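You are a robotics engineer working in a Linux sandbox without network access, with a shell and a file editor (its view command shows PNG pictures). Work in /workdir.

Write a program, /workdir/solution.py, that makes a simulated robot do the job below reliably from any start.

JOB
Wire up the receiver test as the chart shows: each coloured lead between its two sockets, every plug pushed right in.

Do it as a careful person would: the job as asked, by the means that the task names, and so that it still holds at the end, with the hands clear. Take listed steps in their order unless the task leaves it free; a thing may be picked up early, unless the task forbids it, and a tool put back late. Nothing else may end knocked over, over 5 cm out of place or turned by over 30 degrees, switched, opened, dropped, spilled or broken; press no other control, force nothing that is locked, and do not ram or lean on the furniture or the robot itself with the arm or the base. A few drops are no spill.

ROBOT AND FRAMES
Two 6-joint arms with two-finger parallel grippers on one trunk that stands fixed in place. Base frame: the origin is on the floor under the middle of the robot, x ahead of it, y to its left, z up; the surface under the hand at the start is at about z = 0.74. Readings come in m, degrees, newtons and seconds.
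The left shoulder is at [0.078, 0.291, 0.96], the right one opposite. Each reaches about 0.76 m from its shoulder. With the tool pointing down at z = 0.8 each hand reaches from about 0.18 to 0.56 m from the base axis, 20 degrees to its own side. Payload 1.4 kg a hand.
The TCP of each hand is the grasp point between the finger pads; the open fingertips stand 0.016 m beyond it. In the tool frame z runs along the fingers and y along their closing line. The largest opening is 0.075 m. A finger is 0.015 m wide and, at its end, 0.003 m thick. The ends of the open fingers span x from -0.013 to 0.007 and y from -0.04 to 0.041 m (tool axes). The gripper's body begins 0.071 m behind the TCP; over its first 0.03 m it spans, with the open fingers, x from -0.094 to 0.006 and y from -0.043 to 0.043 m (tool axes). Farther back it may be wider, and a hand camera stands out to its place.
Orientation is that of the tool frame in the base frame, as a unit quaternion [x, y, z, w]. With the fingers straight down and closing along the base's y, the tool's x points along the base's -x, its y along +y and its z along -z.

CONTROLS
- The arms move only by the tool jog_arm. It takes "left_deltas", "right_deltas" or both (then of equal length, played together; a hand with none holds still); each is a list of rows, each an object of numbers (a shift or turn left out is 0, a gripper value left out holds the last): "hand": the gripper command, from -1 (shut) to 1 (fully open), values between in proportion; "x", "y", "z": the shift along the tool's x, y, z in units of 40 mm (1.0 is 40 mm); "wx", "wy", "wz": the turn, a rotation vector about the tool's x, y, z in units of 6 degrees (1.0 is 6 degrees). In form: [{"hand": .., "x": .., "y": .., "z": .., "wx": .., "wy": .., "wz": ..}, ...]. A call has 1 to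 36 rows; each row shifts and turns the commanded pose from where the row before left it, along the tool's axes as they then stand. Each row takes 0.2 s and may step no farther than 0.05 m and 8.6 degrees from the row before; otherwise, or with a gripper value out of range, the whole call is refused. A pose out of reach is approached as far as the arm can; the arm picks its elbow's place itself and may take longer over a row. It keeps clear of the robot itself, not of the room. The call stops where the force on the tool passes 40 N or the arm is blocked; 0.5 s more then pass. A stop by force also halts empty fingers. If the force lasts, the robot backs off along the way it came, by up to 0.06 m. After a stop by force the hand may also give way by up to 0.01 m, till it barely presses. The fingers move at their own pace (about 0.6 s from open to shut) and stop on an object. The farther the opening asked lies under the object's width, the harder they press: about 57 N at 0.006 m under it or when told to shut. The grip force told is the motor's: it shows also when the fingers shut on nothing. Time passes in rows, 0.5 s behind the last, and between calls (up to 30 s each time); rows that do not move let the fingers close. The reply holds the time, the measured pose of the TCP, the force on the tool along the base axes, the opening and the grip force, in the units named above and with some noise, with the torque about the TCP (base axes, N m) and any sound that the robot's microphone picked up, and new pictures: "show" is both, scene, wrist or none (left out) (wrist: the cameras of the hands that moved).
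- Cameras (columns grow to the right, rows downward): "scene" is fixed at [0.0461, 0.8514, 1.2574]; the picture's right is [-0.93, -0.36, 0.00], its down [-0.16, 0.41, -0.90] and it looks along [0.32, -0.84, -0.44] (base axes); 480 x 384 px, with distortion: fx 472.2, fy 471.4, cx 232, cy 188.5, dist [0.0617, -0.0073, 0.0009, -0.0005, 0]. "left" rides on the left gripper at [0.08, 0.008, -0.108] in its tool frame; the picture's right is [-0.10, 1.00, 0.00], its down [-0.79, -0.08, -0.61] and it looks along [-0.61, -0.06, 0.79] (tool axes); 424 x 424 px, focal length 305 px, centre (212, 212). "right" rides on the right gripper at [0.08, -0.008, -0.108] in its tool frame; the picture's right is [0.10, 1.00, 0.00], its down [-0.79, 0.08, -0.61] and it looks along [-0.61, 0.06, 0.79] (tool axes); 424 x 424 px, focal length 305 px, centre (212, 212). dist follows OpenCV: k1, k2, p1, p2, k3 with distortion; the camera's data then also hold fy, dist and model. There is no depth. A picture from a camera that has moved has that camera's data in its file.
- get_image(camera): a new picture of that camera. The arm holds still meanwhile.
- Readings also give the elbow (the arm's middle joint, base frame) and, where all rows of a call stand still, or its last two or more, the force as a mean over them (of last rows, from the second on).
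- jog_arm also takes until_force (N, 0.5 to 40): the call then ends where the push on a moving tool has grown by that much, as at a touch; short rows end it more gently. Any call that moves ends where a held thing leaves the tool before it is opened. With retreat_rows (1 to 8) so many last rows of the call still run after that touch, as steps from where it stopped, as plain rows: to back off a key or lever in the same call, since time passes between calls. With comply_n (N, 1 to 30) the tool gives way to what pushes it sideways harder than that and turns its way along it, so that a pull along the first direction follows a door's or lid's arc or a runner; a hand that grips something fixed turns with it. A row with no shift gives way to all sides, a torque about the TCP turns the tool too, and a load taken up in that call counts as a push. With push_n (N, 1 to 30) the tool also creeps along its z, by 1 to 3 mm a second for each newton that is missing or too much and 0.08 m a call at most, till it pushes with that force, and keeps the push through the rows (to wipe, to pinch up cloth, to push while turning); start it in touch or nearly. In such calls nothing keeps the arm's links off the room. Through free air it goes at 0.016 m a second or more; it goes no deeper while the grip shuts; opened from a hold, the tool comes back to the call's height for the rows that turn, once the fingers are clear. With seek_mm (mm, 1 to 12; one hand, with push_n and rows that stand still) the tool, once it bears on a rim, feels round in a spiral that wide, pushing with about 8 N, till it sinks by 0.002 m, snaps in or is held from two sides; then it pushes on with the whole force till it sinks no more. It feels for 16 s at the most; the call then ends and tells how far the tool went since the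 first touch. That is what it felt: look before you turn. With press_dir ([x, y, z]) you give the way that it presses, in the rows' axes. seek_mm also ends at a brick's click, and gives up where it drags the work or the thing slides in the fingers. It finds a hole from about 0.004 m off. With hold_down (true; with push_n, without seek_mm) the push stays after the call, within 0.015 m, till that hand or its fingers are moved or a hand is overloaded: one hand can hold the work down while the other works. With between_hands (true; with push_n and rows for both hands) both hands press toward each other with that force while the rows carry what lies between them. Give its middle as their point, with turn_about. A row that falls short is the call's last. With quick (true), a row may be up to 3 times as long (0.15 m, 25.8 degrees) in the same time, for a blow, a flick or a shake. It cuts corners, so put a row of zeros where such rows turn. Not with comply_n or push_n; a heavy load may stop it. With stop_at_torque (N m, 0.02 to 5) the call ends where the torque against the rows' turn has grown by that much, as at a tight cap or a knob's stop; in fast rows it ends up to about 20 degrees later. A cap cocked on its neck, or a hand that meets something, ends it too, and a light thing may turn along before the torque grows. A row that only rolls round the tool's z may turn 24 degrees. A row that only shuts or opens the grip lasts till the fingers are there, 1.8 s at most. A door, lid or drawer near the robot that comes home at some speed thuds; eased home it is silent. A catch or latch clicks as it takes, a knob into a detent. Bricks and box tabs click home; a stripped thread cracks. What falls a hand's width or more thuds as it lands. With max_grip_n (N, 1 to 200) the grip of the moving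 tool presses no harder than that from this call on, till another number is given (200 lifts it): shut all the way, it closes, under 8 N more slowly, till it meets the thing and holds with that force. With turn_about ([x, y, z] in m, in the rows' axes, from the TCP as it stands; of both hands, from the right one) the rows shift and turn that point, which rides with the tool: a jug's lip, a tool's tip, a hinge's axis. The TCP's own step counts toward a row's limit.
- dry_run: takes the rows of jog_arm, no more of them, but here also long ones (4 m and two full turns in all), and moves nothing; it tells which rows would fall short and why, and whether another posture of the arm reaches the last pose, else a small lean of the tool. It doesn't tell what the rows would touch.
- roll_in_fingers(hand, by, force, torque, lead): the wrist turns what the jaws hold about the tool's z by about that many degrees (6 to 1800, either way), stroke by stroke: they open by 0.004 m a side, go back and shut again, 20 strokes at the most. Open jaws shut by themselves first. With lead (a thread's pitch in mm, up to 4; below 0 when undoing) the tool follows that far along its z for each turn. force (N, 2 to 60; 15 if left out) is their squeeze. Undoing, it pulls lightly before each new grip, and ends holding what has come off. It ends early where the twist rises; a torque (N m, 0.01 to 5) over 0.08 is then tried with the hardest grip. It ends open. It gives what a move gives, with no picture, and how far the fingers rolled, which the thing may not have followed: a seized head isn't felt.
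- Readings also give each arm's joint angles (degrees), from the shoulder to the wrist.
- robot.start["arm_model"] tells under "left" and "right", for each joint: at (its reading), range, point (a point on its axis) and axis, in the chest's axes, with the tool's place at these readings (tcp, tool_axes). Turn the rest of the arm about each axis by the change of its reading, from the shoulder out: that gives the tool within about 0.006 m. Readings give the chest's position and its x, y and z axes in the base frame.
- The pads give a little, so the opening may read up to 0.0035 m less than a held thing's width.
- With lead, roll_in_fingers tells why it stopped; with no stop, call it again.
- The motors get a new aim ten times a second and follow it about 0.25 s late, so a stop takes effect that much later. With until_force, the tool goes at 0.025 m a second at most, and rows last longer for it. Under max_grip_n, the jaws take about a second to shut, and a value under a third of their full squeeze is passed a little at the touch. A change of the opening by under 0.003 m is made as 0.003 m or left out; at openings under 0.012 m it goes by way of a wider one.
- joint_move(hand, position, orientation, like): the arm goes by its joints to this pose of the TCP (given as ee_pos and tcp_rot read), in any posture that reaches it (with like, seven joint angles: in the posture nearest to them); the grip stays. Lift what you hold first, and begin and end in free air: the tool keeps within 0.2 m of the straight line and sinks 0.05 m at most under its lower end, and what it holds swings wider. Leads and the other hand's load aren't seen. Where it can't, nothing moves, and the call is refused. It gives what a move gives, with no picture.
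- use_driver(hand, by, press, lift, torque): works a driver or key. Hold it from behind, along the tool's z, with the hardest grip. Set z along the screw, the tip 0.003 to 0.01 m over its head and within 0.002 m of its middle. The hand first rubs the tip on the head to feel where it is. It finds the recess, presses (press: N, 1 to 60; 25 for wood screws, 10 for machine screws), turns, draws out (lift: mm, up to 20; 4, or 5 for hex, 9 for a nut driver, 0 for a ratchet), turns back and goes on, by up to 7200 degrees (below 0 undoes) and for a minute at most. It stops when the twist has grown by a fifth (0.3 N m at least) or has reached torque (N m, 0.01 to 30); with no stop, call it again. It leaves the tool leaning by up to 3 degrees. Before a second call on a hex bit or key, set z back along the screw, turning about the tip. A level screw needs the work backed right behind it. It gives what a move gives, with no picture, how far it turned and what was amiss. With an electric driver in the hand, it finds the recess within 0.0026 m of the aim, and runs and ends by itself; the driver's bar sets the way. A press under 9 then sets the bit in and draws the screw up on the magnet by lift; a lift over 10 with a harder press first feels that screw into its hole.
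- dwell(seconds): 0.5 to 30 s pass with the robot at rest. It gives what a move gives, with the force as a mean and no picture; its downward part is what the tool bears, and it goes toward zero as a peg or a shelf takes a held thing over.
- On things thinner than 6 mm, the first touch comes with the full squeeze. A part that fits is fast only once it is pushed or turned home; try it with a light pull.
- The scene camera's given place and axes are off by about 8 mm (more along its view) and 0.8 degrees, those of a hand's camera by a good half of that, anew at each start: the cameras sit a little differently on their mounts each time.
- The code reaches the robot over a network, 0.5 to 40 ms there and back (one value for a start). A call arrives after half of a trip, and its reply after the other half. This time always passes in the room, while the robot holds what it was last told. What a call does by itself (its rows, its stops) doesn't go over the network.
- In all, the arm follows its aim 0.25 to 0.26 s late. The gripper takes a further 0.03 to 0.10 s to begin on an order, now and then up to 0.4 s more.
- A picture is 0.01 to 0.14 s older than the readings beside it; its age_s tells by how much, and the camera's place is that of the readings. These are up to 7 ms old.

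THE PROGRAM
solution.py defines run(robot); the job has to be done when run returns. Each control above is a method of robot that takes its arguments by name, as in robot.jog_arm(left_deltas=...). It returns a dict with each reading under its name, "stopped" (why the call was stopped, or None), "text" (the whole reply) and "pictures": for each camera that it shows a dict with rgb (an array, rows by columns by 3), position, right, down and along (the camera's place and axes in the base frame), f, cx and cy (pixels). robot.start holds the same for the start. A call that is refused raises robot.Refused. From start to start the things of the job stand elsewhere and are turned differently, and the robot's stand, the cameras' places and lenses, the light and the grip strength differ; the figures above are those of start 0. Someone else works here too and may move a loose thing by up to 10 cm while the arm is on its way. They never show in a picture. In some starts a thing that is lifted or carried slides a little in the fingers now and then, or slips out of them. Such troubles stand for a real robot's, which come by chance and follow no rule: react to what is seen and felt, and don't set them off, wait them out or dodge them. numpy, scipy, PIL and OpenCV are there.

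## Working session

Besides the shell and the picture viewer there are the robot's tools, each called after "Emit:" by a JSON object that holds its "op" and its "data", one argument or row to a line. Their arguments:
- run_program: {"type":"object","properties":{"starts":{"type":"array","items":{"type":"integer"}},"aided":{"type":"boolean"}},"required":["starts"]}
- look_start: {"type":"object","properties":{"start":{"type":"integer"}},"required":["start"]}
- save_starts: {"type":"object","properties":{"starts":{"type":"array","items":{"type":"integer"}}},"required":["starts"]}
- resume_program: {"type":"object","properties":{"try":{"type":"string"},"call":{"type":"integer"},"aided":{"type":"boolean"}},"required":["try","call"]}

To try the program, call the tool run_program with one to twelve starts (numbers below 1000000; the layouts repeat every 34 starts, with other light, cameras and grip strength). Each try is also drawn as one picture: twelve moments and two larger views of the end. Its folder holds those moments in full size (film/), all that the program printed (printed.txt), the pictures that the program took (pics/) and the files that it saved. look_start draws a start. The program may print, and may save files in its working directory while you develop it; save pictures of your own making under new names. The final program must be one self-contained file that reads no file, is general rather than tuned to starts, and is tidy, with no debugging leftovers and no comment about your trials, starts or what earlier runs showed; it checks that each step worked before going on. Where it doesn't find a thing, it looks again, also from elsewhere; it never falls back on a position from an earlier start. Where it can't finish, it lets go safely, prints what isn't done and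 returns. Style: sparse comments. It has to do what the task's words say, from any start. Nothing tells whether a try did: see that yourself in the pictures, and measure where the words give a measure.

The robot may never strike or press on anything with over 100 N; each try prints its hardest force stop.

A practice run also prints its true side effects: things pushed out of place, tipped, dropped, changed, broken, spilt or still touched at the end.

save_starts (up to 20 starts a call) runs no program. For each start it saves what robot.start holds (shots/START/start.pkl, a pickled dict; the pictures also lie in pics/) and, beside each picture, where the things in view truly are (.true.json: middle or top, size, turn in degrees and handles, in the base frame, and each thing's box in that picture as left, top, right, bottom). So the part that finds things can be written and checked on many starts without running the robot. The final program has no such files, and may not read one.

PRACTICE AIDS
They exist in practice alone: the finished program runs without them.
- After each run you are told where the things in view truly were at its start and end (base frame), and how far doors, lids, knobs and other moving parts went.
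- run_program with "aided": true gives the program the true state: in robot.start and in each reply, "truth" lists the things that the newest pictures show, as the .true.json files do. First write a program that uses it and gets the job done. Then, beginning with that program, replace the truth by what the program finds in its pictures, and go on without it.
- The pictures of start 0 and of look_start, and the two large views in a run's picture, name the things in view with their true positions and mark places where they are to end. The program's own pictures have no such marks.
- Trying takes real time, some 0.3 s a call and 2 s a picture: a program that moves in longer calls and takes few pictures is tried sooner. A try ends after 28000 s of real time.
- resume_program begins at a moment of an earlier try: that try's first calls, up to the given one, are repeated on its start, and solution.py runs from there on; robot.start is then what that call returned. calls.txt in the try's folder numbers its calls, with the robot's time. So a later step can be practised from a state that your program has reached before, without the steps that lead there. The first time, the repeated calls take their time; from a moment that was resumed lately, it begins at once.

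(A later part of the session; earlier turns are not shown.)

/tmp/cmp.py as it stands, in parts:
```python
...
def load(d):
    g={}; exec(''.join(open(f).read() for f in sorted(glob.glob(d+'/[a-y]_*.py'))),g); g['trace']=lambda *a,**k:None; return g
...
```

Emit:
{"op": "run_program", "data": {
  "starts": [300,301,302,303,304,305,306,307,308,309,310,311]
}}

```text
start 300: the program ran to its end; ended at 427 s after 268 calls; force stops 0; side effects: none; picture: runs/033_start300/film.png
truly, at the start (base frame, m): red test lead middle [0.37, 0.146, 0.753]; red banana plug middle [0.458, 0.173, 0.756], turned -91.0 degrees; red banana plug middle [0.457, 0.115, 0.756], turned -91.0 degrees; black test lead middle [0.365, -0.074, 0.753]; black banana plug middle [0.453, -0.047, 0.756], turned -91.0 degrees; black banana plug middle [0.452, -0.105, 0.756], turned -91.0 degrees; yellow test lead middle [0.367, 0.036, 0.753]; yellow banana plug middle [0.456, 0.063, 0.756], turned -91.0 degrees; yellow banana plug middle [0.454, 0.005, 0.756], turned -91.0 degrees; green test lead middle [0.36, -0.294, 0.753]; green banana plug middle [0.448, -0.267, 0.756], turned -91.0 degrees; green banana plug middle [0.447, -0.325, 0.756], turned -91.0 degrees; blue test lead middle [0.363, -0.184, 0.753]; blue banana plug middle [0.451, -0.157, 0.756], turned -91.0 degrees; blue banana plug middle [0.45, -0.215, 0.756], turned -91.0 degrees; white test lead middle [0.358, -0.404, 0.753]
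truly, at the end (base frame, m): red test lead middle [0.434, 0.037, 0.799]; red banana plug middle [0.506, -0.028, 0.802], turned -92.0 degrees; red banana plug middle [0.508, 0.1, 0.802], turned -91.0 degrees; black test lead middle [0.422, 0.037, 0.786]; black banana plug middle [0.508, 0.06, 0.802], turned -91.0 degrees; black banana plug middle [0.507, 0.012, 0.802], turned -91.0 degrees; yellow test lead middle [0.429, -0.114, 0.789]; yellow banana plug middle [0.503, -0.156, 0.802], turned -92.0 degrees; yellow banana plug middle [0.505, -0.068, 0.802], turned -91.0 degrees; green test lead middle [0.427, -0.147, 0.792]; green banana plug middle [0.502, -0.196, 0.802], turned -92.0 degrees; green banana plug middle [0.504, -0.108, 0.802], turned -91.0 degrees; blue test lead middle [0.418, -0.298, 0.79]; blue banana plug middle [0.501, -0.236, 0.802], turned -91.0 degrees; blue banana plug middle [0.498, -0.364, 0.802], turned -91.0 degrees; white test lead middle [0.42, -0.292, 0.794]
12 of 12 plugs are pushed home.

start 301: the program ran to its end; ended at 416 s after 264 calls; force stops 0; side effects: none; picture: runs/033_start301/film.png
truly, at the start (base frame, m): red test lead middle [0.369, 0.365, 0.753]; red banana plug middle [0.458, 0.389, 0.756], turned -93.0 degrees; red banana plug middle [0.455, 0.331, 0.756], turned -93.0 degrees; black test lead middle [0.357, 0.145, 0.753]; black banana plug middle [0.446, 0.17, 0.756], turned -93.0 degrees; black banana plug middle [0.443, 0.112, 0.756], turned -93.0 degrees; yellow test lead middle [0.363, 0.255, 0.753]; yellow banana plug middle [0.452, 0.279, 0.756], turned -93.0 degrees; yellow banana plug middle [0.449, 0.221, 0.756], turned -93.0 degrees; green test lead middle [0.345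, -0.074, 0.753]; green banana plug middle [0.434, -0.05, 0.756], turned -93.0 degrees; green banana plug middle [0.43, -0.108, 0.756], turned -93.0 degrees; blue test lead middle [0.351, 0.036, 0.753]; blue banana plug middle [0.44, 0.06, 0.756], turned -93.0 degrees; blue banana plug middle [0.437, 0.002, 0.756], turned -93.0 degrees; white test lead middle [0.339, -0.184, 0.753]
truly, at the end (base frame, m): red test lead middle [0.429, 0.255, 0.8]; red banana plug middle [0.499, 0.187, 0.802], turned -93.0 degrees; red banana plug middle [0.506, 0.314, 0.802], turned -93.0 degrees; black test lead middle [0.418, 0.254, 0.785]; black banana plug middle [0.504, 0.275, 0.802], turned -93.0 degrees; black banana plug middle [0.501, 0.227, 0.802], turned -93.0 degrees; yellow test lead middle [0.42, 0.104, 0.789]; yellow banana plug middle [0.492, 0.059, 0.802], turned -93.0 degrees; yellow banana plug middle [0.497, 0.147, 0.802], turned -93.0 degrees; green test lead middle [0.417, 0.07, 0.792]; green banana plug middle [0.49, 0.019, 0.802], turned -94.0 degrees; green banana plug middle [0.495, 0.107, 0.802], turned -93.0 degrees; blue test lead middle [0.402, -0.08, 0.791]; blue banana plug middle [0.488, -0.021, 0.802], turned -93.0 degrees; blue banana plug middle [0.48, -0.149, 0.802], turned -94.0 degrees; white test lead middle [0.404, -0.076, 0.794]
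12 of 12 plugs are pushed home.

start 302: the program ran to its end; ended at 459 s after 297 calls; force stops 0; side effects: none; picture: runs/033_start302/film.png
truly, at the start (base frame, m): red test lead middle [0.27, 0.268, 0.753]; red banana plug middle [0.358, 0.296, 0.756], turned -91.0 degrees; red banana plug middle [0.357, 0.238, 0.756], turned -91.0 degrees; black test lead middle [0.266, 0.048, 0.753]; black banana plug middle [0.354, 0.076, 0.756], turned -91.0 degrees; black banana plug middle [0.353, 0.018, 0.756], turned -91.0 degrees; yellow test lead middle [0.268, 0.158, 0.753]; yellow banana plug middle [0.356, 0.186, 0.756], turned -91.0 degrees; yellow banana plug middle [0.355, 0.128, 0.756], turned -91.0 degrees; green test lead middle [0.263, -0.172, 0.753]; green banana plug middle [0.351, -0.144, 0.756], turned -91.0 degrees; green banana plug middle [0.35, -0.202, 0.756], turned -91.0 degrees; blue test lead middle [0.264, -0.062, 0.753]; blue banana plug middle [0.352, -0.034, 0.756], turned -91.0 degrees; blue banana plug middle [0.351, -0.092, 0.756], turned -91.0 degrees; white test lead middle [0.261, -0.282, 0.753]
truly, at the end (base frame, m): red test lead middle [0.336, 0.159, 0.799]; red banana plug middle [0.407, 0.095, 0.802], turned -91.0 degrees; red banana plug middle [0.409, 0.223, 0.802], turned -90.0 degrees; black test lead middle [0.323, 0.16, 0.786]; black banana plug middle [0.409, 0.183, 0.802], turned -91.0 degrees; black banana plug middle [0.408, 0.135, 0.802], turned -91.0 degrees; yellow test lead middle [0.332, 0.009, 0.789]; yellow banana plug middle [0.406, -0.033, 0.802], turned -91.0 degrees; yellow banana plug middle [0.407, 0.055, 0.802], turned -90.0 degrees; green test lead middle [0.33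, -0.025, 0.792]; green banana plug middle [0.405, -0.073, 0.802], turned -91.0 degrees; green banana plug middle [0.406, 0.015, 0.802], turned -90.0 degrees; blue test lead middle [0.321, -0.176, 0.79]; blue banana plug middle [0.404, -0.113, 0.802], turned -91.0 degrees; blue banana plug middle [0.402, -0.241, 0.802], turned -91.0 degrees; white test lead middle [0.323, -0.171, 0.794]
12 of 12 plugs are pushed home.

start 303: the program ran to its end; ended at 451 s after 292 calls; force stops 0; side effects: none; picture: runs/033_start303/film.png
truly, at the start (base frame, m): red test lead middle [0.284, 0.238, 0.753]; red banana plug middle [0.371, 0.269, 0.756], turned -89.0 degrees; red banana plug middle [0.372, 0.211, 0.756], turned -89.0 degrees; black test lead middle [0.289, 0.019, 0.753]; black banana plug middle [0.376, 0.049, 0.756], turned -89.0 degrees; black banana plug middle [0.377, -0.009, 0.756], turned -89.0 degrees; yellow test lead middle [0.286, 0.128, 0.753]; yellow banana plug middle [0.373, 0.159, 0.756], turned -89.0 degrees; yellow banana plug middle [0.374, 0.101, 0.756], turned -89.0 degrees; green test lead middle [0.294, -0.201, 0.753]; green banana plug middle [0.38, -0.171, 0.756], turned -89.0 degrees; green banana plug middle [0.382, -0.229, 0.756], turned -89.0 degrees; blue test lead middle [0.291, -0.091, 0.753]; blue banana plug middle [0.378, -0.061, 0.756], turned -89.0 degrees; blue banana plug middle [0.379, -0.119, 0.756], turned -89.0 degrees; white test lead middle [0.296, -0.311, 0.753]
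truly, at the end (base frame, m): red test lead middle [0.352, 0.133, 0.791]; red banana plug middle [0.428, 0.071, 0.802], turned -89.0 degrees; red banana plug middle [0.426, 0.198, 0.802], turned -88.0 degrees; black test lead middle [0.344, 0.117, 0.791]; black banana plug middle [0.426, 0.158, 0.802], turned -89.0 degrees; black banana plug middle [0.428, 0.11, 0.802], turned -89.0 degrees; yellow test lead middle [0.356, -0.018, 0.789]; yellow banana plug middle [0.431, -0.057, 0.802], turned -89.0 degrees; yellow banana plug middle [0.429, 0.03, 0.802], turned -88.0 degrees; green test lead middle [0.355, -0.052, 0.792]; green banana plug middle [0.432, -0.097, 0.802], turned -89.0 degrees; green banana plug middle [0.43, -0.01, 0.802], turned -88.0 degrees; blue test lead middle [0.352, -0.203, 0.791]; blue banana plug middle [0.433, -0.138, 0.802], turned -89.0 degrees; blue banana plug middle [0.435, -0.265, 0.802], turned -89.0 degrees; white test lead middle [0.353, -0.198, 0.794]
12 of 12 plugs are pushed home.

start 304: the program ran to its end; ended at 419 s after 270 calls; force stops 0; side effects: none; picture: runs/033_start304/film.png
truly, at the start (base frame, m): red test lead middle [0.337, 0.245, 0.753]; red banana plug middle [0.424, 0.276, 0.756], turned -89.0 degrees; red banana plug middle [0.425, 0.218, 0.756], turned -89.0 degrees; black test lead middle [0.342, 0.025, 0.753]; black banana plug middle [0.429, 0.056, 0.756], turned -89.0 degrees; black banana plug middle [0.43, -0.002, 0.756], turned -89.0 degrees; yellow test lead middle [0.34, 0.135, 0.753]; yellow banana plug middle [0.426, 0.166, 0.756], turned -89.0 degrees; yellow banana plug middle [0.428, 0.108, 0.756], turned -89.0 degrees; green test lead middle [0.346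, -0.195, 0.753]; green banana plug middle [0.433, -0.164, 0.756], turned -89.0 degrees; green banana plug middle [0.434, -0.222, 0.756], turned -89.0 degrees; blue test lead middle [0.344, -0.085, 0.753]; blue banana plug middle [0.431, -0.054, 0.756], turned -89.0 degrees; blue banana plug middle [0.432, -0.112, 0.756], turned -89.0 degrees; white test lead middle [0.349, -0.305, 0.753]
truly, at the end (base frame, m): red test lead middle [0.406, 0.138, 0.799]; red banana plug middle [0.48, 0.077, 0.802], turned -89.0 degrees; red banana plug middle [0.477, 0.205, 0.802], turned -88.0 degrees; black test lead middle [0.394, 0.138, 0.786]; black banana plug middle [0.478, 0.165, 0.802], turned -89.0 degrees; black banana plug middle [0.48, 0.117, 0.802], turned -89.0 degrees; yellow test lead middle [0.408, -0.012, 0.789]; yellow banana plug middle [0.483, -0.051, 0.802], turned -89.0 degrees; yellow banana plug middle [0.481, 0.037, 0.802], turned -88.0 degrees; green test lead middle [0.408, -0.046, 0.792]; green banana plug middle [0.484, -0.091, 0.802], turned -89.0 degrees; green banana plug middle [0.482, -0.003, 0.802], turned -88.0 degrees; blue test lead middle [0.404, -0.197, 0.791]; blue banana plug middle [0.485, -0.131, 0.802], turned -89.0 degrees; blue banana plug middle [0.487, -0.259, 0.802], turned -89.0 degrees; white test lead middle [0.405, -0.192, 0.794]
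12 of 12 plugs are pushed home.

start 305: the program ran to its end; ended at 422 s after 277 calls; force stops 0; side effects: none; picture: runs/033_start305/film.png
truly, at the start (base frame, m): red test lead middle [0.339, 0.352, 0.753]; red banana plug middle [0.426, 0.382, 0.756], turned -89.0 degrees; red banana plug middle [0.427, 0.324, 0.756], turned -89.0 degrees; black test lead middle [0.343, 0.132, 0.753]; black banana plug middle [0.43, 0.162, 0.756], turned -89.0 degrees; black banana plug middle [0.431, 0.104, 0.756], turned -89.0 degrees; yellow test lead middle [0.341, 0.242, 0.753]; yellow banana plug middle [0.428, 0.272, 0.756], turned -89.0 degrees; yellow banana plug middle [0.429, 0.214, 0.756], turned -89.0 degrees; green test lead middle [0.347, -0.088, 0.753]; green banana plug middle [0.434, -0.058, 0.756], turned -89.0 degrees; green banana plug middle [0.435, -0.116, 0.756], turned -89.0 degrees; blue test lead middle [0.345, 0.022, 0.753]; blue banana plug middle [0.432, 0.052, 0.756], turned -89.0 degrees; blue banana plug middle [0.433, -0.006, 0.756], turned -89.0 degrees; white test lead middle [0.349, -0.198, 0.753]
truly, at the end (base frame, m): red test lead middle [0.408, 0.244, 0.799]; red banana plug middle [0.482, 0.183, 0.802], turned -89.0 degrees; red banana plug middle [0.48, 0.311, 0.802], turned -88.0 degrees; black test lead middle [0.396, 0.245, 0.786]; black banana plug middle [0.48, 0.271, 0.802], turned -89.0 degrees; black banana plug middle [0.481, 0.223, 0.802], turned -89.0 degrees; yellow test lead middle [0.409, 0.094, 0.789]; yellow banana plug middle [0.484, 0.055, 0.802], turned -89.0 degrees; yellow banana plug middle [0.483, 0.143, 0.802], turned -89.0 degrees; green test lead middle [0.409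, 0.061, 0.792]; green banana plug middle [0.485, 0.015, 0.802], turned -89.0 degrees; green banana plug middle [0.483, 0.103, 0.802], turned -89.0 degrees; blue test lead middle [0.405, -0.09, 0.791]; blue banana plug middle [0.486, -0.025, 0.802], turned -89.0 degrees; blue banana plug middle [0.488, -0.153, 0.802], turned -89.0 degrees; white test lead middle [0.407, -0.083, 0.794]
12 of 12 plugs are pushed home.

start 306: the program ran to its end; ended at 495 s after 381 calls; force stops 0; side effects: none; picture: runs/033_start306/film.png
truly, at the start (base frame, m): red test lead middle [0.244, 0.302, 0.753]; red banana plug middle [0.332, 0.33, 0.756], turned -90.0 degrees; red banana plug middle [0.331, 0.272, 0.756], turned -90.0 degrees; black test lead middle [0.243, 0.082, 0.753]; black banana plug middle [0.33, 0.11, 0.756], turned -90.0 degrees; black banana plug middle [0.33, 0.052, 0.756], turned -90.0 degrees; yellow test lead middle [0.243, 0.192, 0.753]; yellow banana plug middle [0.331, 0.22, 0.756], turned -90.0 degrees; yellow banana plug middle [0.331, 0.162, 0.756], turned -90.0 degrees; green test lead middle [0.241, -0.138, 0.753]; green banana plug middle [0.329, -0.11, 0.756], turned -90.0 degrees; green banana plug middle [0.329, -0.168, 0.756], turned -90.0 degrees; blue test lead middle [0.242, -0.028, 0.753]; blue banana plug middle [0.33, 0.0, 0.756], turned -90.0 degrees; blue banana plug middle [0.329, -0.058, 0.756], turned -90.0 degrees; white test lead middle [0.241, -0.248, 0.753]
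truly, at the end (base frame, m): red test lead middle [0.31, 0.193, 0.799]; red banana plug middle [0.383, 0.13, 0.802], turned -91.0 degrees; red banana plug middle [0.383, 0.258, 0.802], turned -90.0 degrees; black test lead middle [0.298, 0.194, 0.786]; black banana plug middle [0.383, 0.218, 0.802], turned -90.0 degrees; black banana plug middle [0.383, 0.17, 0.802], turned -90.0 degrees; yellow test lead middle [0.308, 0.043, 0.789]; yellow banana plug middle [0.381, 0.002, 0.802], turned -91.0 degrees; yellow banana plug middle [0.382, 0.09, 0.802], turned -90.0 degrees; green test lead middle [0.306, 0.009, 0.792]; green banana plug middle [0.381, -0.038, 0.802], turned -91.0 degrees; green banana plug middle [0.382, 0.05, 0.802], turned -90.0 degrees; blue test lead middle [0.3, -0.14, 0.787]; blue banana plug middle [0.381, -0.078, 0.802], turned -90.0 degrees; blue banana plug middle [0.38, -0.206, 0.802], turned -91.0 degrees; white test lead middle [0.301, -0.136, 0.792]
Planning anew: no arm reaches the white plug.
Planning anew: no arm reaches the white plug.
12 of 12 plugs are pushed home.

start 307: the program ran to its end; ended at 478 s after 306 calls; force stops 0; side effects: none; picture: runs/033_start307/film.png
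truly, at the start (base frame, m): red test lead middle [0.292, 0.201, 0.753]; red banana plug middle [0.38, 0.229, 0.756], turned -91.0 degrees; red banana plug middle [0.379, 0.171, 0.756], turned -91.0 degrees; black test lead middle [0.288, -0.019, 0.753]; black banana plug middle [0.376, 0.009, 0.756], turned -91.0 degrees; black banana plug middle [0.375, -0.049, 0.756], turned -91.0 degrees; yellow test lead middle [0.29, 0.091, 0.753]; yellow banana plug middle [0.378, 0.119, 0.756], turned -91.0 degrees; yellow banana plug middle [0.377, 0.061, 0.756], turned -91.0 degrees; green test lead middle [0.284, -0.239, 0.753]; green banana plug middle [0.372, -0.211, 0.756], turned -91.0 degrees; green banana plug middle [0.371, -0.269, 0.756], turned -91.0 degrees; blue test lead middle [0.286, -0.129, 0.753]; blue banana plug middle [0.374, -0.101, 0.756], turned -91.0 degrees; blue banana plug middle [0.373, -0.159, 0.756], turned -91.0 degrees; white test lead middle [0.282, -0.349, 0.753]
truly, at the end (base frame, m): red test lead middle [0.359, 0.092, 0.799]; red banana plug middle [0.43, 0.028, 0.802], turned -91.0 degrees; red banana plug middle [0.432, 0.155, 0.802], turned -91.0 degrees; black test lead middle [0.345, 0.092, 0.786]; black banana plug middle [0.431, 0.116, 0.802], turned -91.0 degrees; black banana plug middle [0.431, 0.068, 0.802], turned -91.0 degrees; yellow test lead middle [0.354, -0.058, 0.789]; yellow banana plug middle [0.427, -0.1, 0.802], turned -91.0 degrees; yellow banana plug middle [0.429, -0.013, 0.802], turned -91.0 degrees; green test lead middle [0.352, -0.092, 0.792]; green banana plug middle [0.426, -0.14, 0.802], turned -92.0 degrees; green banana plug middle [0.428, -0.053, 0.802], turned -91.0 degrees; blue test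 lead middle [0.343, -0.243, 0.791]; blue banana plug middle [0.426, -0.181, 0.802], turned -91.0 degrees; blue banana plug middle [0.423, -0.308, 0.802], turned -91.0 degrees; white test lead middle [0.344, -0.238, 0.794]
12 of 12 plugs are pushed home.

start 308: the program ran to its end; ended at 412 s after 268 calls; force stops 0; side effects: none; picture: runs/033_start308/film.png
truly, at the start (base frame, m): red test lead middle [0.381, 0.364, 0.753]; red banana plug middle [0.469, 0.393, 0.756], turned -90.0 degrees; red banana plug middle [0.468, 0.335, 0.756], turned -90.0 degrees; black test lead middle [0.38, 0.144, 0.753]; black banana plug middle [0.468, 0.173, 0.756], turned -90.0 degrees; black banana plug middle [0.468, 0.115, 0.756], turned -90.0 degrees; yellow test lead middle [0.381, 0.254, 0.753]; yellow banana plug middle [0.468, 0.283, 0.756], turned -90.0 degrees; yellow banana plug middle [0.468, 0.225, 0.756], turned -90.0 degrees; green test lead middle [0.379, -0.076, 0.753]; green banana plug middle [0.467, -0.047, 0.756], turned -90.0 degrees; green banana plug middle [0.467, -0.105, 0.756], turned -90.0 degrees; blue test lead middle [0.38, 0.034, 0.753]; blue banana plug middle [0.467, 0.063, 0.756], turned -90.0 degrees; blue banana plug middle [0.467, 0.005, 0.756], turned -90.0 degrees; white test lead middle [0.379, -0.186, 0.753]
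truly, at the end (base frame, m): red test lead middle [0.447, 0.255, 0.799]; red banana plug middle [0.52, 0.193, 0.802], turned -90.0 degrees; red banana plug middle [0.52, 0.32, 0.802], turned -90.0 degrees; black test lead middle [0.435, 0.256, 0.785]; black banana plug middle [0.52, 0.28, 0.802], turned -90.0 degrees; black banana plug middle [0.52, 0.232, 0.802], turned -90.0 degrees; yellow test lead middle [0.445, 0.106, 0.789]; yellow banana plug middle [0.52, 0.064, 0.802], turned -91.0 degrees; yellow banana plug middle [0.52, 0.152, 0.802], turned -90.0 degrees; green test lead middle [0.444, 0.072, 0.792]; green banana plug middle [0.519, 0.024, 0.802], turned -91.0 degrees; green banana plug middle [0.52, 0.112, 0.802], turned -90.0 degrees; blue test lead middle [0.437, -0.079, 0.79]; blue banana plug middle [0.519, -0.016, 0.802], turned -90.0 degrees; blue banana plug middle [0.519, -0.143, 0.802], turned -91.0 degrees; white test lead middle [0.438, -0.074, 0.794]
12 of 12 plugs are pushed home.

start 309: the program ran to its end; ended at 406 s after 273 calls; force stops 0; side effects: none; picture: runs/033_start309/film.png
truly, at the start (base frame, m): red test lead middle [0.281, 0.297, 0.753]; red banana plug middle [0.37, 0.321, 0.756], turned -93.0 degrees; red banana plug middle [0.366, 0.263, 0.756], turned -93.0 degrees; black test lead middle [0.268, 0.077, 0.753]; black banana plug middle [0.357, 0.101, 0.756], turned -93.0 degrees; black banana plug middle [0.354, 0.043, 0.756], turned -93.0 degrees; yellow test lead middle [0.274, 0.187, 0.753]; yellow banana plug middle [0.363, 0.211, 0.756], turned -93.0 degrees; yellow banana plug middle [0.36, 0.153, 0.756], turned -93.0 degrees; green test lead middle [0.256, -0.142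, 0.753]; green banana plug middle [0.345, -0.118, 0.756], turned -93.0 degrees; green banana plug middle [0.342, -0.176, 0.756], turned -93.0 degrees; blue test lead middle [0.262, -0.033, 0.753]; blue banana plug middle [0.351, -0.009, 0.756], turned -93.0 degrees; blue banana plug middle [0.348, -0.067, 0.756], turned -93.0 degrees; white test lead middle [0.25, -0.252, 0.753]
truly, at the end (base frame, m): red test lead middle [0.34, 0.188, 0.792]; red banana plug middle [0.41, 0.119, 0.802], turned -94.0 degrees; red banana plug middle [0.417, 0.245, 0.802], turned -93.0 degrees; black test lead middle [0.328, 0.173, 0.791]; black banana plug middle [0.415, 0.206, 0.802], turned -93.0 degrees; black banana plug middle [0.413, 0.158, 0.802], turned -93.0 degrees; yellow test lead middle [0.331, 0.035, 0.789]; yellow banana plug middle [0.403, -0.009, 0.802], turned -94.0 degrees; yellow banana plug middle [0.408, 0.078, 0.802], turned -93.0 degrees; green test lead middle [0.328, 0.002, 0.792]; green banana plug middle [0.401, -0.049, 0.802], turned -94.0 degrees; green banana plug middle [0.406, 0.038, 0.802], turned -93.0 degrees; blue test lead middle [0.313, -0.149, 0.791]; blue banana plug middle [0.399, -0.09, 0.802], turned -93.0 degrees; blue banana plug middle [0.392, -0.217, 0.802], turned -94.0 degrees; white test lead middle [0.315, -0.144, 0.794]
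12 of 12 plugs are pushed home.

start 310: the program ran to its end; ended at 491 s after 329 calls; force stops 0; side effects: none; picture: runs/033_start310/film.png
truly, at the start (base frame, m): red test lead middle [0.236, 0.353, 0.753]; red banana plug middle [0.324, 0.383, 0.756], turned -89.0 degrees; red banana plug middle [0.324, 0.325, 0.756], turned -89.0 degrees; black test lead middle [0.239, 0.133, 0.753]; black banana plug middle [0.326, 0.163, 0.756], turned -89.0 degrees; black banana plug middle [0.327, 0.105, 0.756], turned -89.0 degrees; yellow test lead middle [0.238, 0.243, 0.753]; yellow banana plug middle [0.325, 0.273, 0.756], turned -89.0 degrees; yellow banana plug middle [0.326, 0.215, 0.756], turned -89.0 degrees; green test lead middle [0.242, -0.087, 0.753]; green banana plug middle [0.329, -0.057, 0.756], turned -89.0 degrees; green banana plug middle [0.33, -0.115, 0.756], turned -89.0 degrees; blue test lead middle [0.24, 0.023, 0.753]; blue banana plug middle [0.328, 0.053, 0.756], turned -89.0 degrees; blue banana plug middle [0.328, -0.005, 0.756], turned -89.0 degrees; white test lead middle [0.243, -0.197, 0.753]
truly, at the end (base frame, m): red test lead middle [0.303, 0.248, 0.792]; red banana plug middle [0.378, 0.184, 0.802], turned -90.0 degrees; red banana plug middle [0.376, 0.312, 0.802], turned -89.0 degrees; black test lead middle [0.293, 0.232, 0.791]; black banana plug middle [0.377, 0.272, 0.802], turned -89.0 degrees; black banana plug middle [0.377, 0.224, 0.802], turned -89.0 degrees; yellow test lead middle [0.305, 0.095, 0.789]; yellow banana plug middle [0.379, 0.056, 0.802], turned -90.0 degrees; yellow banana plug middle [0.378, 0.144, 0.802], turned -89.0 degrees; green test lead middle [0.304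, 0.062, 0.793]; green banana plug middle [0.38, 0.016, 0.802], turned -90.0 degrees; green banana plug middle [0.379, 0.104, 0.802], turned -89.0 degrees; blue test lead middle [0.299, -0.089, 0.791]; blue banana plug middle [0.381, -0.024, 0.802], turned -89.0 degrees; blue banana plug middle [0.382, -0.152, 0.802], turned -90.0 degrees; white test lead middle [0.3, -0.084, 0.794]
12 of 12 plugs are pushed home.

start 311: the program ran to its end; ended at 854 s after 488 calls; force stops 21, the hardest at 47 N; side effects: none; picture: runs/033_start311/film.png
truly, at the start (base frame, m): red test lead middle [0.284, 0.214, 0.753]; red banana plug middle [0.371, 0.243, 0.756], turned -90.0 degrees; red banana plug middle [0.371, 0.185, 0.756], turned -90.0 degrees; black test lead middle [0.284, -0.006, 0.753]; black banana plug middle [0.372, 0.023, 0.756], turned -90.0 degrees; black banana plug middle [0.372, -0.035, 0.756], turned -90.0 degrees; yellow test lead middle [0.284, 0.104, 0.753]; yellow banana plug middle [0.371, 0.133, 0.756], turned -90.0 degrees; yellow banana plug middle [0.372, 0.075, 0.756], turned -90.0 degrees; green test lead middle [0.285, -0.226, 0.753]; green banana plug middle [0.373, -0.197, 0.756], turned -90.0 degrees; green banana plug middle [0.373, -0.255, 0.756], turned -90.0 degrees; blue test lead middle [0.285, -0.116, 0.753]; blue banana plug middle [0.372, -0.087, 0.756], turned -90.0 degrees; blue banana plug middle [0.373, -0.145, 0.756], turned -90.0 degrees; white test lead middle [0.286, -0.336, 0.753]
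truly, at the end (base frame, m): red test lead middle [0.35, 0.107, 0.791]; red banana plug middle [0.424, 0.044, 0.802], turned -90.0 degrees; red banana plug middle [0.423, 0.171, 0.802], turned -89.0 degrees; black test lead middle [0.341, 0.09, 0.791]; black banana plug middle [0.424, 0.131, 0.802], turned -89.0 degrees; black banana plug middle [0.424, 0.083, 0.802], turned -89.0 degrees; yellow test lead middle [0.35, -0.044, 0.789]; yellow banana plug middle [0.425, -0.085, 0.802], turned -90.0 degrees; yellow banana plug middle [0.424, 0.003, 0.802], turned -89.0 degrees; green test lead middle [0.349, -0.078, 0.792]; green banana plug middle [0.425, -0.125, 0.802], turned -90.0 degrees; green banana plug middle [0.425, -0.037, 0.802], turned -89.0 degrees; blue test lead middle [0.329, -0.233, 0.791]; blue banana plug middle [0.425, -0.165, 0.802], turned -89.0 degrees; blue banana plug middle [0.386, -0.307, 0.802], turned -80.0 degrees; white test lead middle [0.289, -0.31, 0.769]
stop); the commanded pose is now the measured one.
Planning anew: stopped in row 5 (right hand): the force on the tool passed its limit at 40 N (the readings are from after the stop); the commanded pose is now the measured one.
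Planning anew: stopped in row 5 (right hand): the force on the tool passed its limit at 40 N (the readings are from after the stop); the commanded pose is now the measured one.
Planning anew: stopped in row 6 (right hand): the force on the tool passed its limit at 40 N (the readings are from after the stop); the commanded pose is now the measured one.
Planning anew: stopped in row 6 (right hand): the force on the tool passed its limit at 40 N (the readings are from after the stop); the commanded pose is now the measured one.
Planning anew: stopped in row 6 (right hand): the force on the tool passed its limit at 40 N (the readings are from after the stop); the commanded pose is now the measured one.
Planning anew: stopped in row 6 (right hand): the force on the tool passed its limit at 40 N (the readings are from after the stop); the commanded pose is now the measured one.
Planning anew: stopped in row 6 (right hand): the force on the tool passed its limit at 40 N (the readings are from after the stop); the commanded pose is now the measured one.
Planning anew: the white plug is not where it was.
Planning anew: stopped in row 6 (right hand): the force on the tool passed its limit at 40 N (the readings are from after the stop); the commanded pose is now the measured one.
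Planning anew: stopped in row 5 (right hand): the force on the tool passed its limit at 40 N (the readings are from after the stop); the commanded pose is now the measured one.
Planning anew: stopped in row 5 (right hand): the force on the tool passed its limit at 45 N (the readings are from after the stop); the commanded pose is now the measured one.
Planning anew: stopped in row 5 (right hand): the force on the tool passed its limit at 46 N (the readings are from after the stop); the commanded pose is now the measured one.
Planning anew: the white plug is not where it was.
Planning anew: stopped in row 5 (right hand): the force on the tool passed its limit at 40 N (the readings are from after the stop); the commanded pose is now the measured one.
Planning anew: the white plug is not where it was.
Not done: socket 10 from the left has no plug.
Not done: socket 11 from the left has no plug.
Not done: socket 12 from the left has no plug.
9 of 12 plugs are pushed home.
```

```bash
cd /workdir; cut -c1-210 runs/033_start311/printed.txt | head -16; ls runs/033_start311/pics | wc -l; ls runs/033_start311/pics | grep png | tr '\n' ' ' | cut -c1-1500; head -c 600 runs/033_start311/calls.txt | tail -c 200
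```

```text
Planning anew: stopped in row 6 (right hand): the force on the tool passed its limit at 47 N (the readings are from after the stop); the commanded pose is now the measured one.
Planning anew: stopped in row 5 (right hand): the force on the tool passed its limit at 40 N (the readings are from after the stop); the commanded pose is now the measured one.
Planning anew: stopped in row 5 (right hand): the force on the tool passed its limit at 40 N (the readings are from after the stop); the commanded pose is now the measured one.
Planning anew: stopped in row 5 (right hand): the force on the tool passed its limit at 40 N (the readings are from after the stop); the commanded pose is now the measured one.
Planning anew: stopped in row 5 (right hand): the force on the tool passed its limit at 40 N (the readings are from after the stop); the commanded pose is now the measured one.
Planning anew: stopped in row 5 (right hand): the force on the tool passed its limit at 40 N (the readings are from after the stop); the commanded pose is now the measured one.
Planning anew: stopped in row 5 (right hand): the force on the tool passed its limit at 40 N (the readings are from after the stop); the commanded pose is now the measured one.
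Planning anew: stopped in row 5 (right hand): the force on the tool passed its limit at 40 N (the readings are from after the stop); the commanded pose is now the measured one.
Planning anew: stopped in row 5 (right hand): the force on the tool passed its limit at 40 N (the readings are from after the stop); the commanded pose is now the measured one.
Planning anew: stopped in row 5 (right hand): the force on the tool passed its limit at 40 N (the readings are from after the stop); the commanded pose is now the measured one.
Planning anew: stopped in row 5 (right hand): the force on the tool passed its limit at 40 N (the readings are from after the stop); the commanded pose is now the measured one.
Planning anew: stopped in row 6 (right hand): the force on the tool passed its limit at 40 N (the readings are from after the stop); the commanded pose is now the measured one.
Planning anew: stopped in row 6 (right hand): the force on the tool passed its limit at 40 N (the readings are from after the stop); the commanded pose is now the measured one.
Planning anew: stopped in row 6 (right hand): the force on the tool passed its limit at 40 N (the readings are from after the stop); the commanded pose is now the measured one.
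Planning anew: stopped in row 6 (right hand): the force on the tool passed its limit at 40 N (the readings are from after the stop); the commanded pose is now the measured one.
Planning anew: stopped in row 6 (right hand): the force on the tool passed its limit at 40 N (the readings are from after the stop); the commanded pose is now the measured one.
758
000_left.png 000_right.png 000_scene.png 002_left.png 002_right.png 003_left.png 003_right.png 005_left.png 005_right.png 006_left.png 006_right.png 013_left.png 015_left.png 017_left.png 018_left.png 026_left.png 026_right.png 033_right.png 034_right.png 036_right.png 038_right.png 044_left.png 044_right.png 051_right.png 052_right.png 054_right.png 055_right.png 061_left.png 061_right.png 063_left.png 063_right.png 070_right.png 071_right.png 073_right.png 075_right.png 082_left.png 082_right.png 083_left.png 083_right.png 089_left.png 090_left.png 095_left.png 096_left.png 097_left.png 099_left.png 104_left.png 104_right.png 109_left.png 110_left.png 113_left.png 114_left.png 116_left.png 117_left.png 122_left.png 122_right.png 127_right.png 128_right.png 130_right.png 131_right.png 132_right.png 134_right.png 135_right.png 140_left.png 140_right.png 144_right.png 146_right.png 148_right.png 149_right.png 150_right.png 151_right.png 156_left.png 156_right.png 160_left.png 162_left.png 164_left.png 165_left.png 166_left.png 167_left.png 169_left.png 170_left.png 174_left.png 174_right.png 176_left.png 176_right.png 180_left.png 181_left.png 183_left.png 184_left.png 186_left.png 187_left.png 191_left.png 191_right.png 192_left.png 192_right.png 199_right.png 200_right.png 203_right.png 204_right.png 211_left.png 211_right.png 215_right.png 216_right.png 218_right.png 219_right.png 221_right.png 222_right.png 223_right.png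 224_right.png 229_left.png 229_right.png 233_right.p

24 34.0 s dry_run
25 34.1 s dry_run
26 34.1 s dry_run
27 36.5 s jog_arm
28 37.5 s jog_arm
29 38.6 s jog_arm
30 39.5 s jog_arm
31 42.2 s jog_arm
32 43.2 s jog_arm
33 44.0 s jog_arm
34 45.2 s jog_arm
3
```

View /workdir/runs/033_start311/film.png

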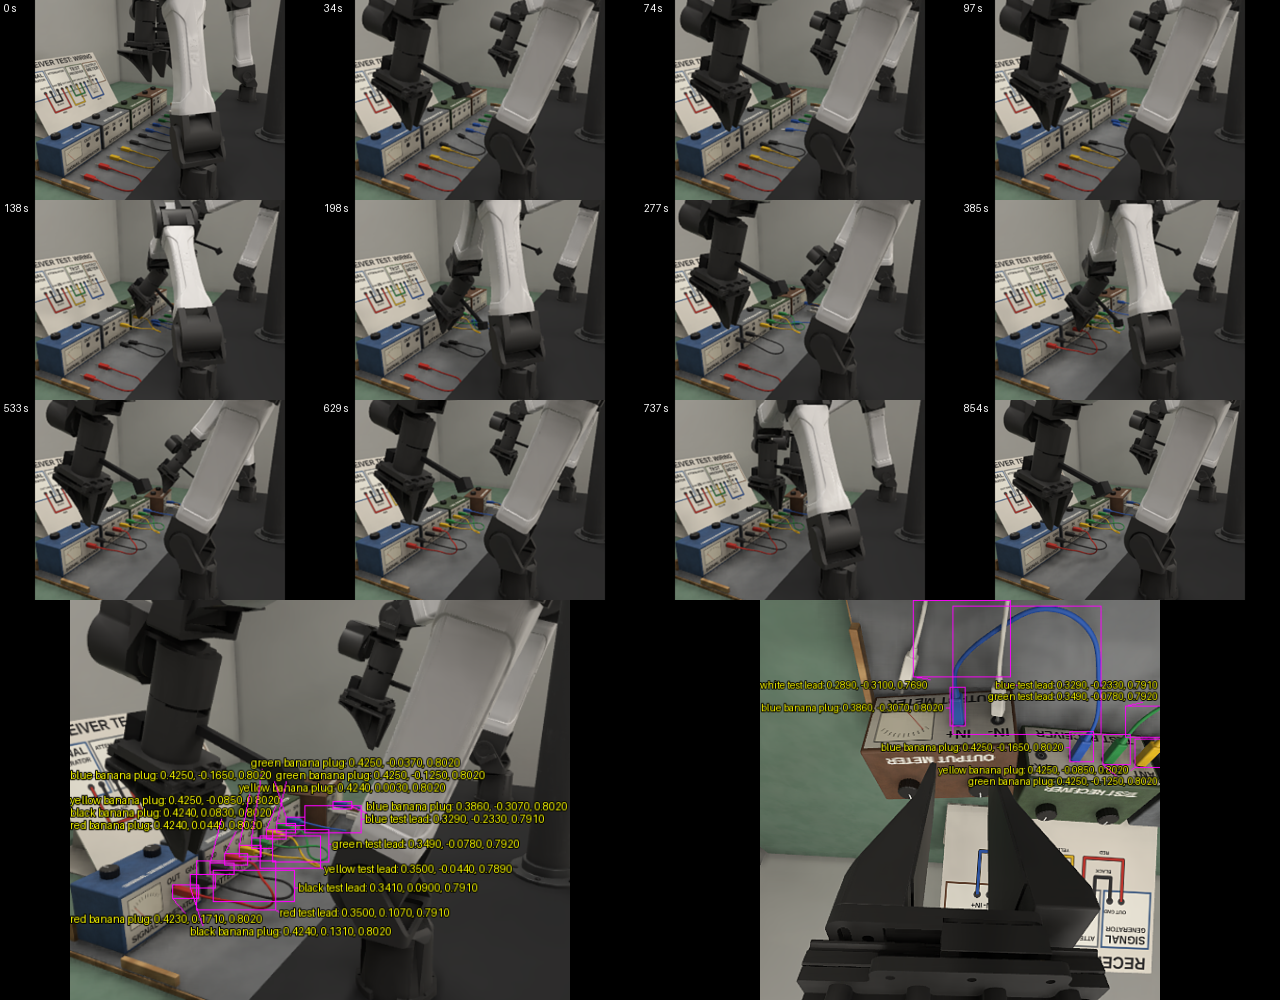

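```bash
cd /workdir && cat mont.py | head -20; ls runs/033_start311/pics | grep 'right.png' | tr '\n' ' ' | sed 's/_right.png//g' | cut -c150-900; python3 - <<'E'
import json,glob
for f in sorted(glob.glob('/workdir/runs/033_start311/pics/*_right.json'))[60:100]:
    d=json.load(open(f)); print(f[-14:-11],[round(x,3) for x in d['position']],d.get('time_s',''),end=' | ')
print(list(d))
E
```

```text
import sys, cv2, numpy as np
def mont(files, out, cols=3, scale=1.0, label=True):
    ims=[]
    for f in files:
        im=cv2.imread(f) if isinstance(f,str) else f.copy()
        im=cv2.resize(im,None,fx=scale,fy=scale,interpolation=cv2.INTER_CUBIC)
        if label and isinstance(f,str): cv2.putText(im,f[-32:],(3,12),0,0.4,(0,255,255),1)
        ims.append(im)
    H=max(i.shape[0] for i in ims); W=max(i.shape[1] for i in ims)
    rows=(len(ims)+cols-1)//cols
    M=np.zeros((H*rows,W*cols,3),np.uint8)
    for k,i in enumerate(ims):
        M[k//cols*H:k//cols*H+i.shape[0],k%cols*W:k%cols*W+i.shape[1]]=i
    cv2.imwrite(out,M)
if __name__=='__main__':
    mont(sys.argv[4:],sys.argv[1],int(sys.argv[2]),float(sys.argv[3]))
50 151 156 174 176 191 192 199 200 203 204 211 215 216 218 219 221 222 223 224 229 233 234 237 238 239 241 242 243 247 248 269 287 291 292 294 295 296 297 298 300 301 302 303 304 305 306 308 310 314 315 316 317 322 323 327 328 329 330 331 336 337 338 339 340 346 347 348 349 351 355 356 357 358 359 363 365 366 367 368 372 373 374 375 376 383 384 385 386 387 391 392 393 394 395 400 401 402 403 404 408 409 410 411 412 419 420 421 422 423 427 428 429 430 431 436 437 438 439 440 446 447 448 449 450 454 459 460 461 462 466 467 468 469 473 474 475 476 478 486 487 488 489 490 494 495 496 497 501 506 507 508 509 513 514 515 516 517 523 527 528 530 531 533 534 535 536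 538 539 540 
237 [0.275, -0.26, 0.805]  | 238 [0.24, -0.167, 0.855]  | 239 [0.259, -0.167, 0.855]  | 241 [0.259, -0.17, 0.857]  | 242 [0.262, -0.17, 0.853]  | 243 [0.274, -0.168, 0.852]  | 247 [0.24, -0.224, 1.017]  | 248 [0.23, -0.299, 1.022]  | 269 [0.239, -0.223, 1.015]  | 287 [0.241, -0.221, 1.014]  | 291 [0.223, -0.312, 0.86]  | 292 [0.223, -0.313, 0.823]  | 294 [0.222, -0.31, 0.806]  | 295 [0.24, -0.255, 0.853]  | 296 [0.259, -0.26, 0.852]  | 297 [0.257, -0.26, 0.855]  | 298 [0.257, -0.26, 0.852]  | 300 [0.257, -0.259, 0.853]  | 301 [0.261, -0.261, 0.848]  | 302 [0.266, -0.259, 0.853]  | 303 [0.261, -0.262, 0.858]  | 304 [0.259, -0.259, 0.847]  | 305 [0.261, -0.258, 0.853]  | 306 [0.262, -0.259, 0.847]  | 308 [0.263, -0.26, 0.848]  | 310 [0.218, -0.295, 0.847]  | 314 [0.239, -0.222, 1.015]  | 315 [0.229, -0.299, 1.024]  | 316 [0.245, -0.166, 1.0]  | 317 [0.191, -0.267, 1.033]  | 322 [0.283, -0.365, 0.887]  | 323 [0.238, -0.223, 1.013]  | 327 [0.286, -0.378, 0.887]  | 328 [0.241, -0.224, 1.013]  | 329 [0.235, -0.306, 1.02]  | 330 [0.246, -0.169, 0.997]  | 331 [0.192, -0.27, 1.03]  | 336 [0.275, -0.368, 0.892]  | 337 [0.235, -0.224, 1.018]  | 338 [0.233, -0.303, 1.021]  | ['position', 'right', 'down', 'along', 'f', 'cx', 'cy', 'age_s']
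```

```bash
cd /workdir && P=runs/033_start311/pics; python3 mont.py v/a.png 4 0.75 $(for n in 294 295 296 297 298 300 301 302 303 304 305 306 308 310 314 322; do echo $P/${n}_right.png; done); awk '$2>395 && $2<480' runs/033_start311/calls.txt | tr '\n' ';' | sed 's/ s jog_arm//g; s/ s dry_run/d/g'
```

```text
253 395.1;254 396.1;255 398.3;256 400.8;257 403.4;258 406.1;259 408.7;260 411.3;261 416.8;262 419.6;263 422.2;264 426.4;265 429.2;266 432.0;267 434.4;268 436.4;269 437.2;270 438.3;271 439.7;272 441.5;273 443.9;274 446.8;275 450.7;276 455.0;277 455.0d;278 455.1d;279 456.8;280 458.7;281 461.9;282 461.9d;283 461.9d;284 463.6;285 465.4;286 467.9;287 471.0;288 475.0;289 479.6;290 479.7d;291 479.7d;
```

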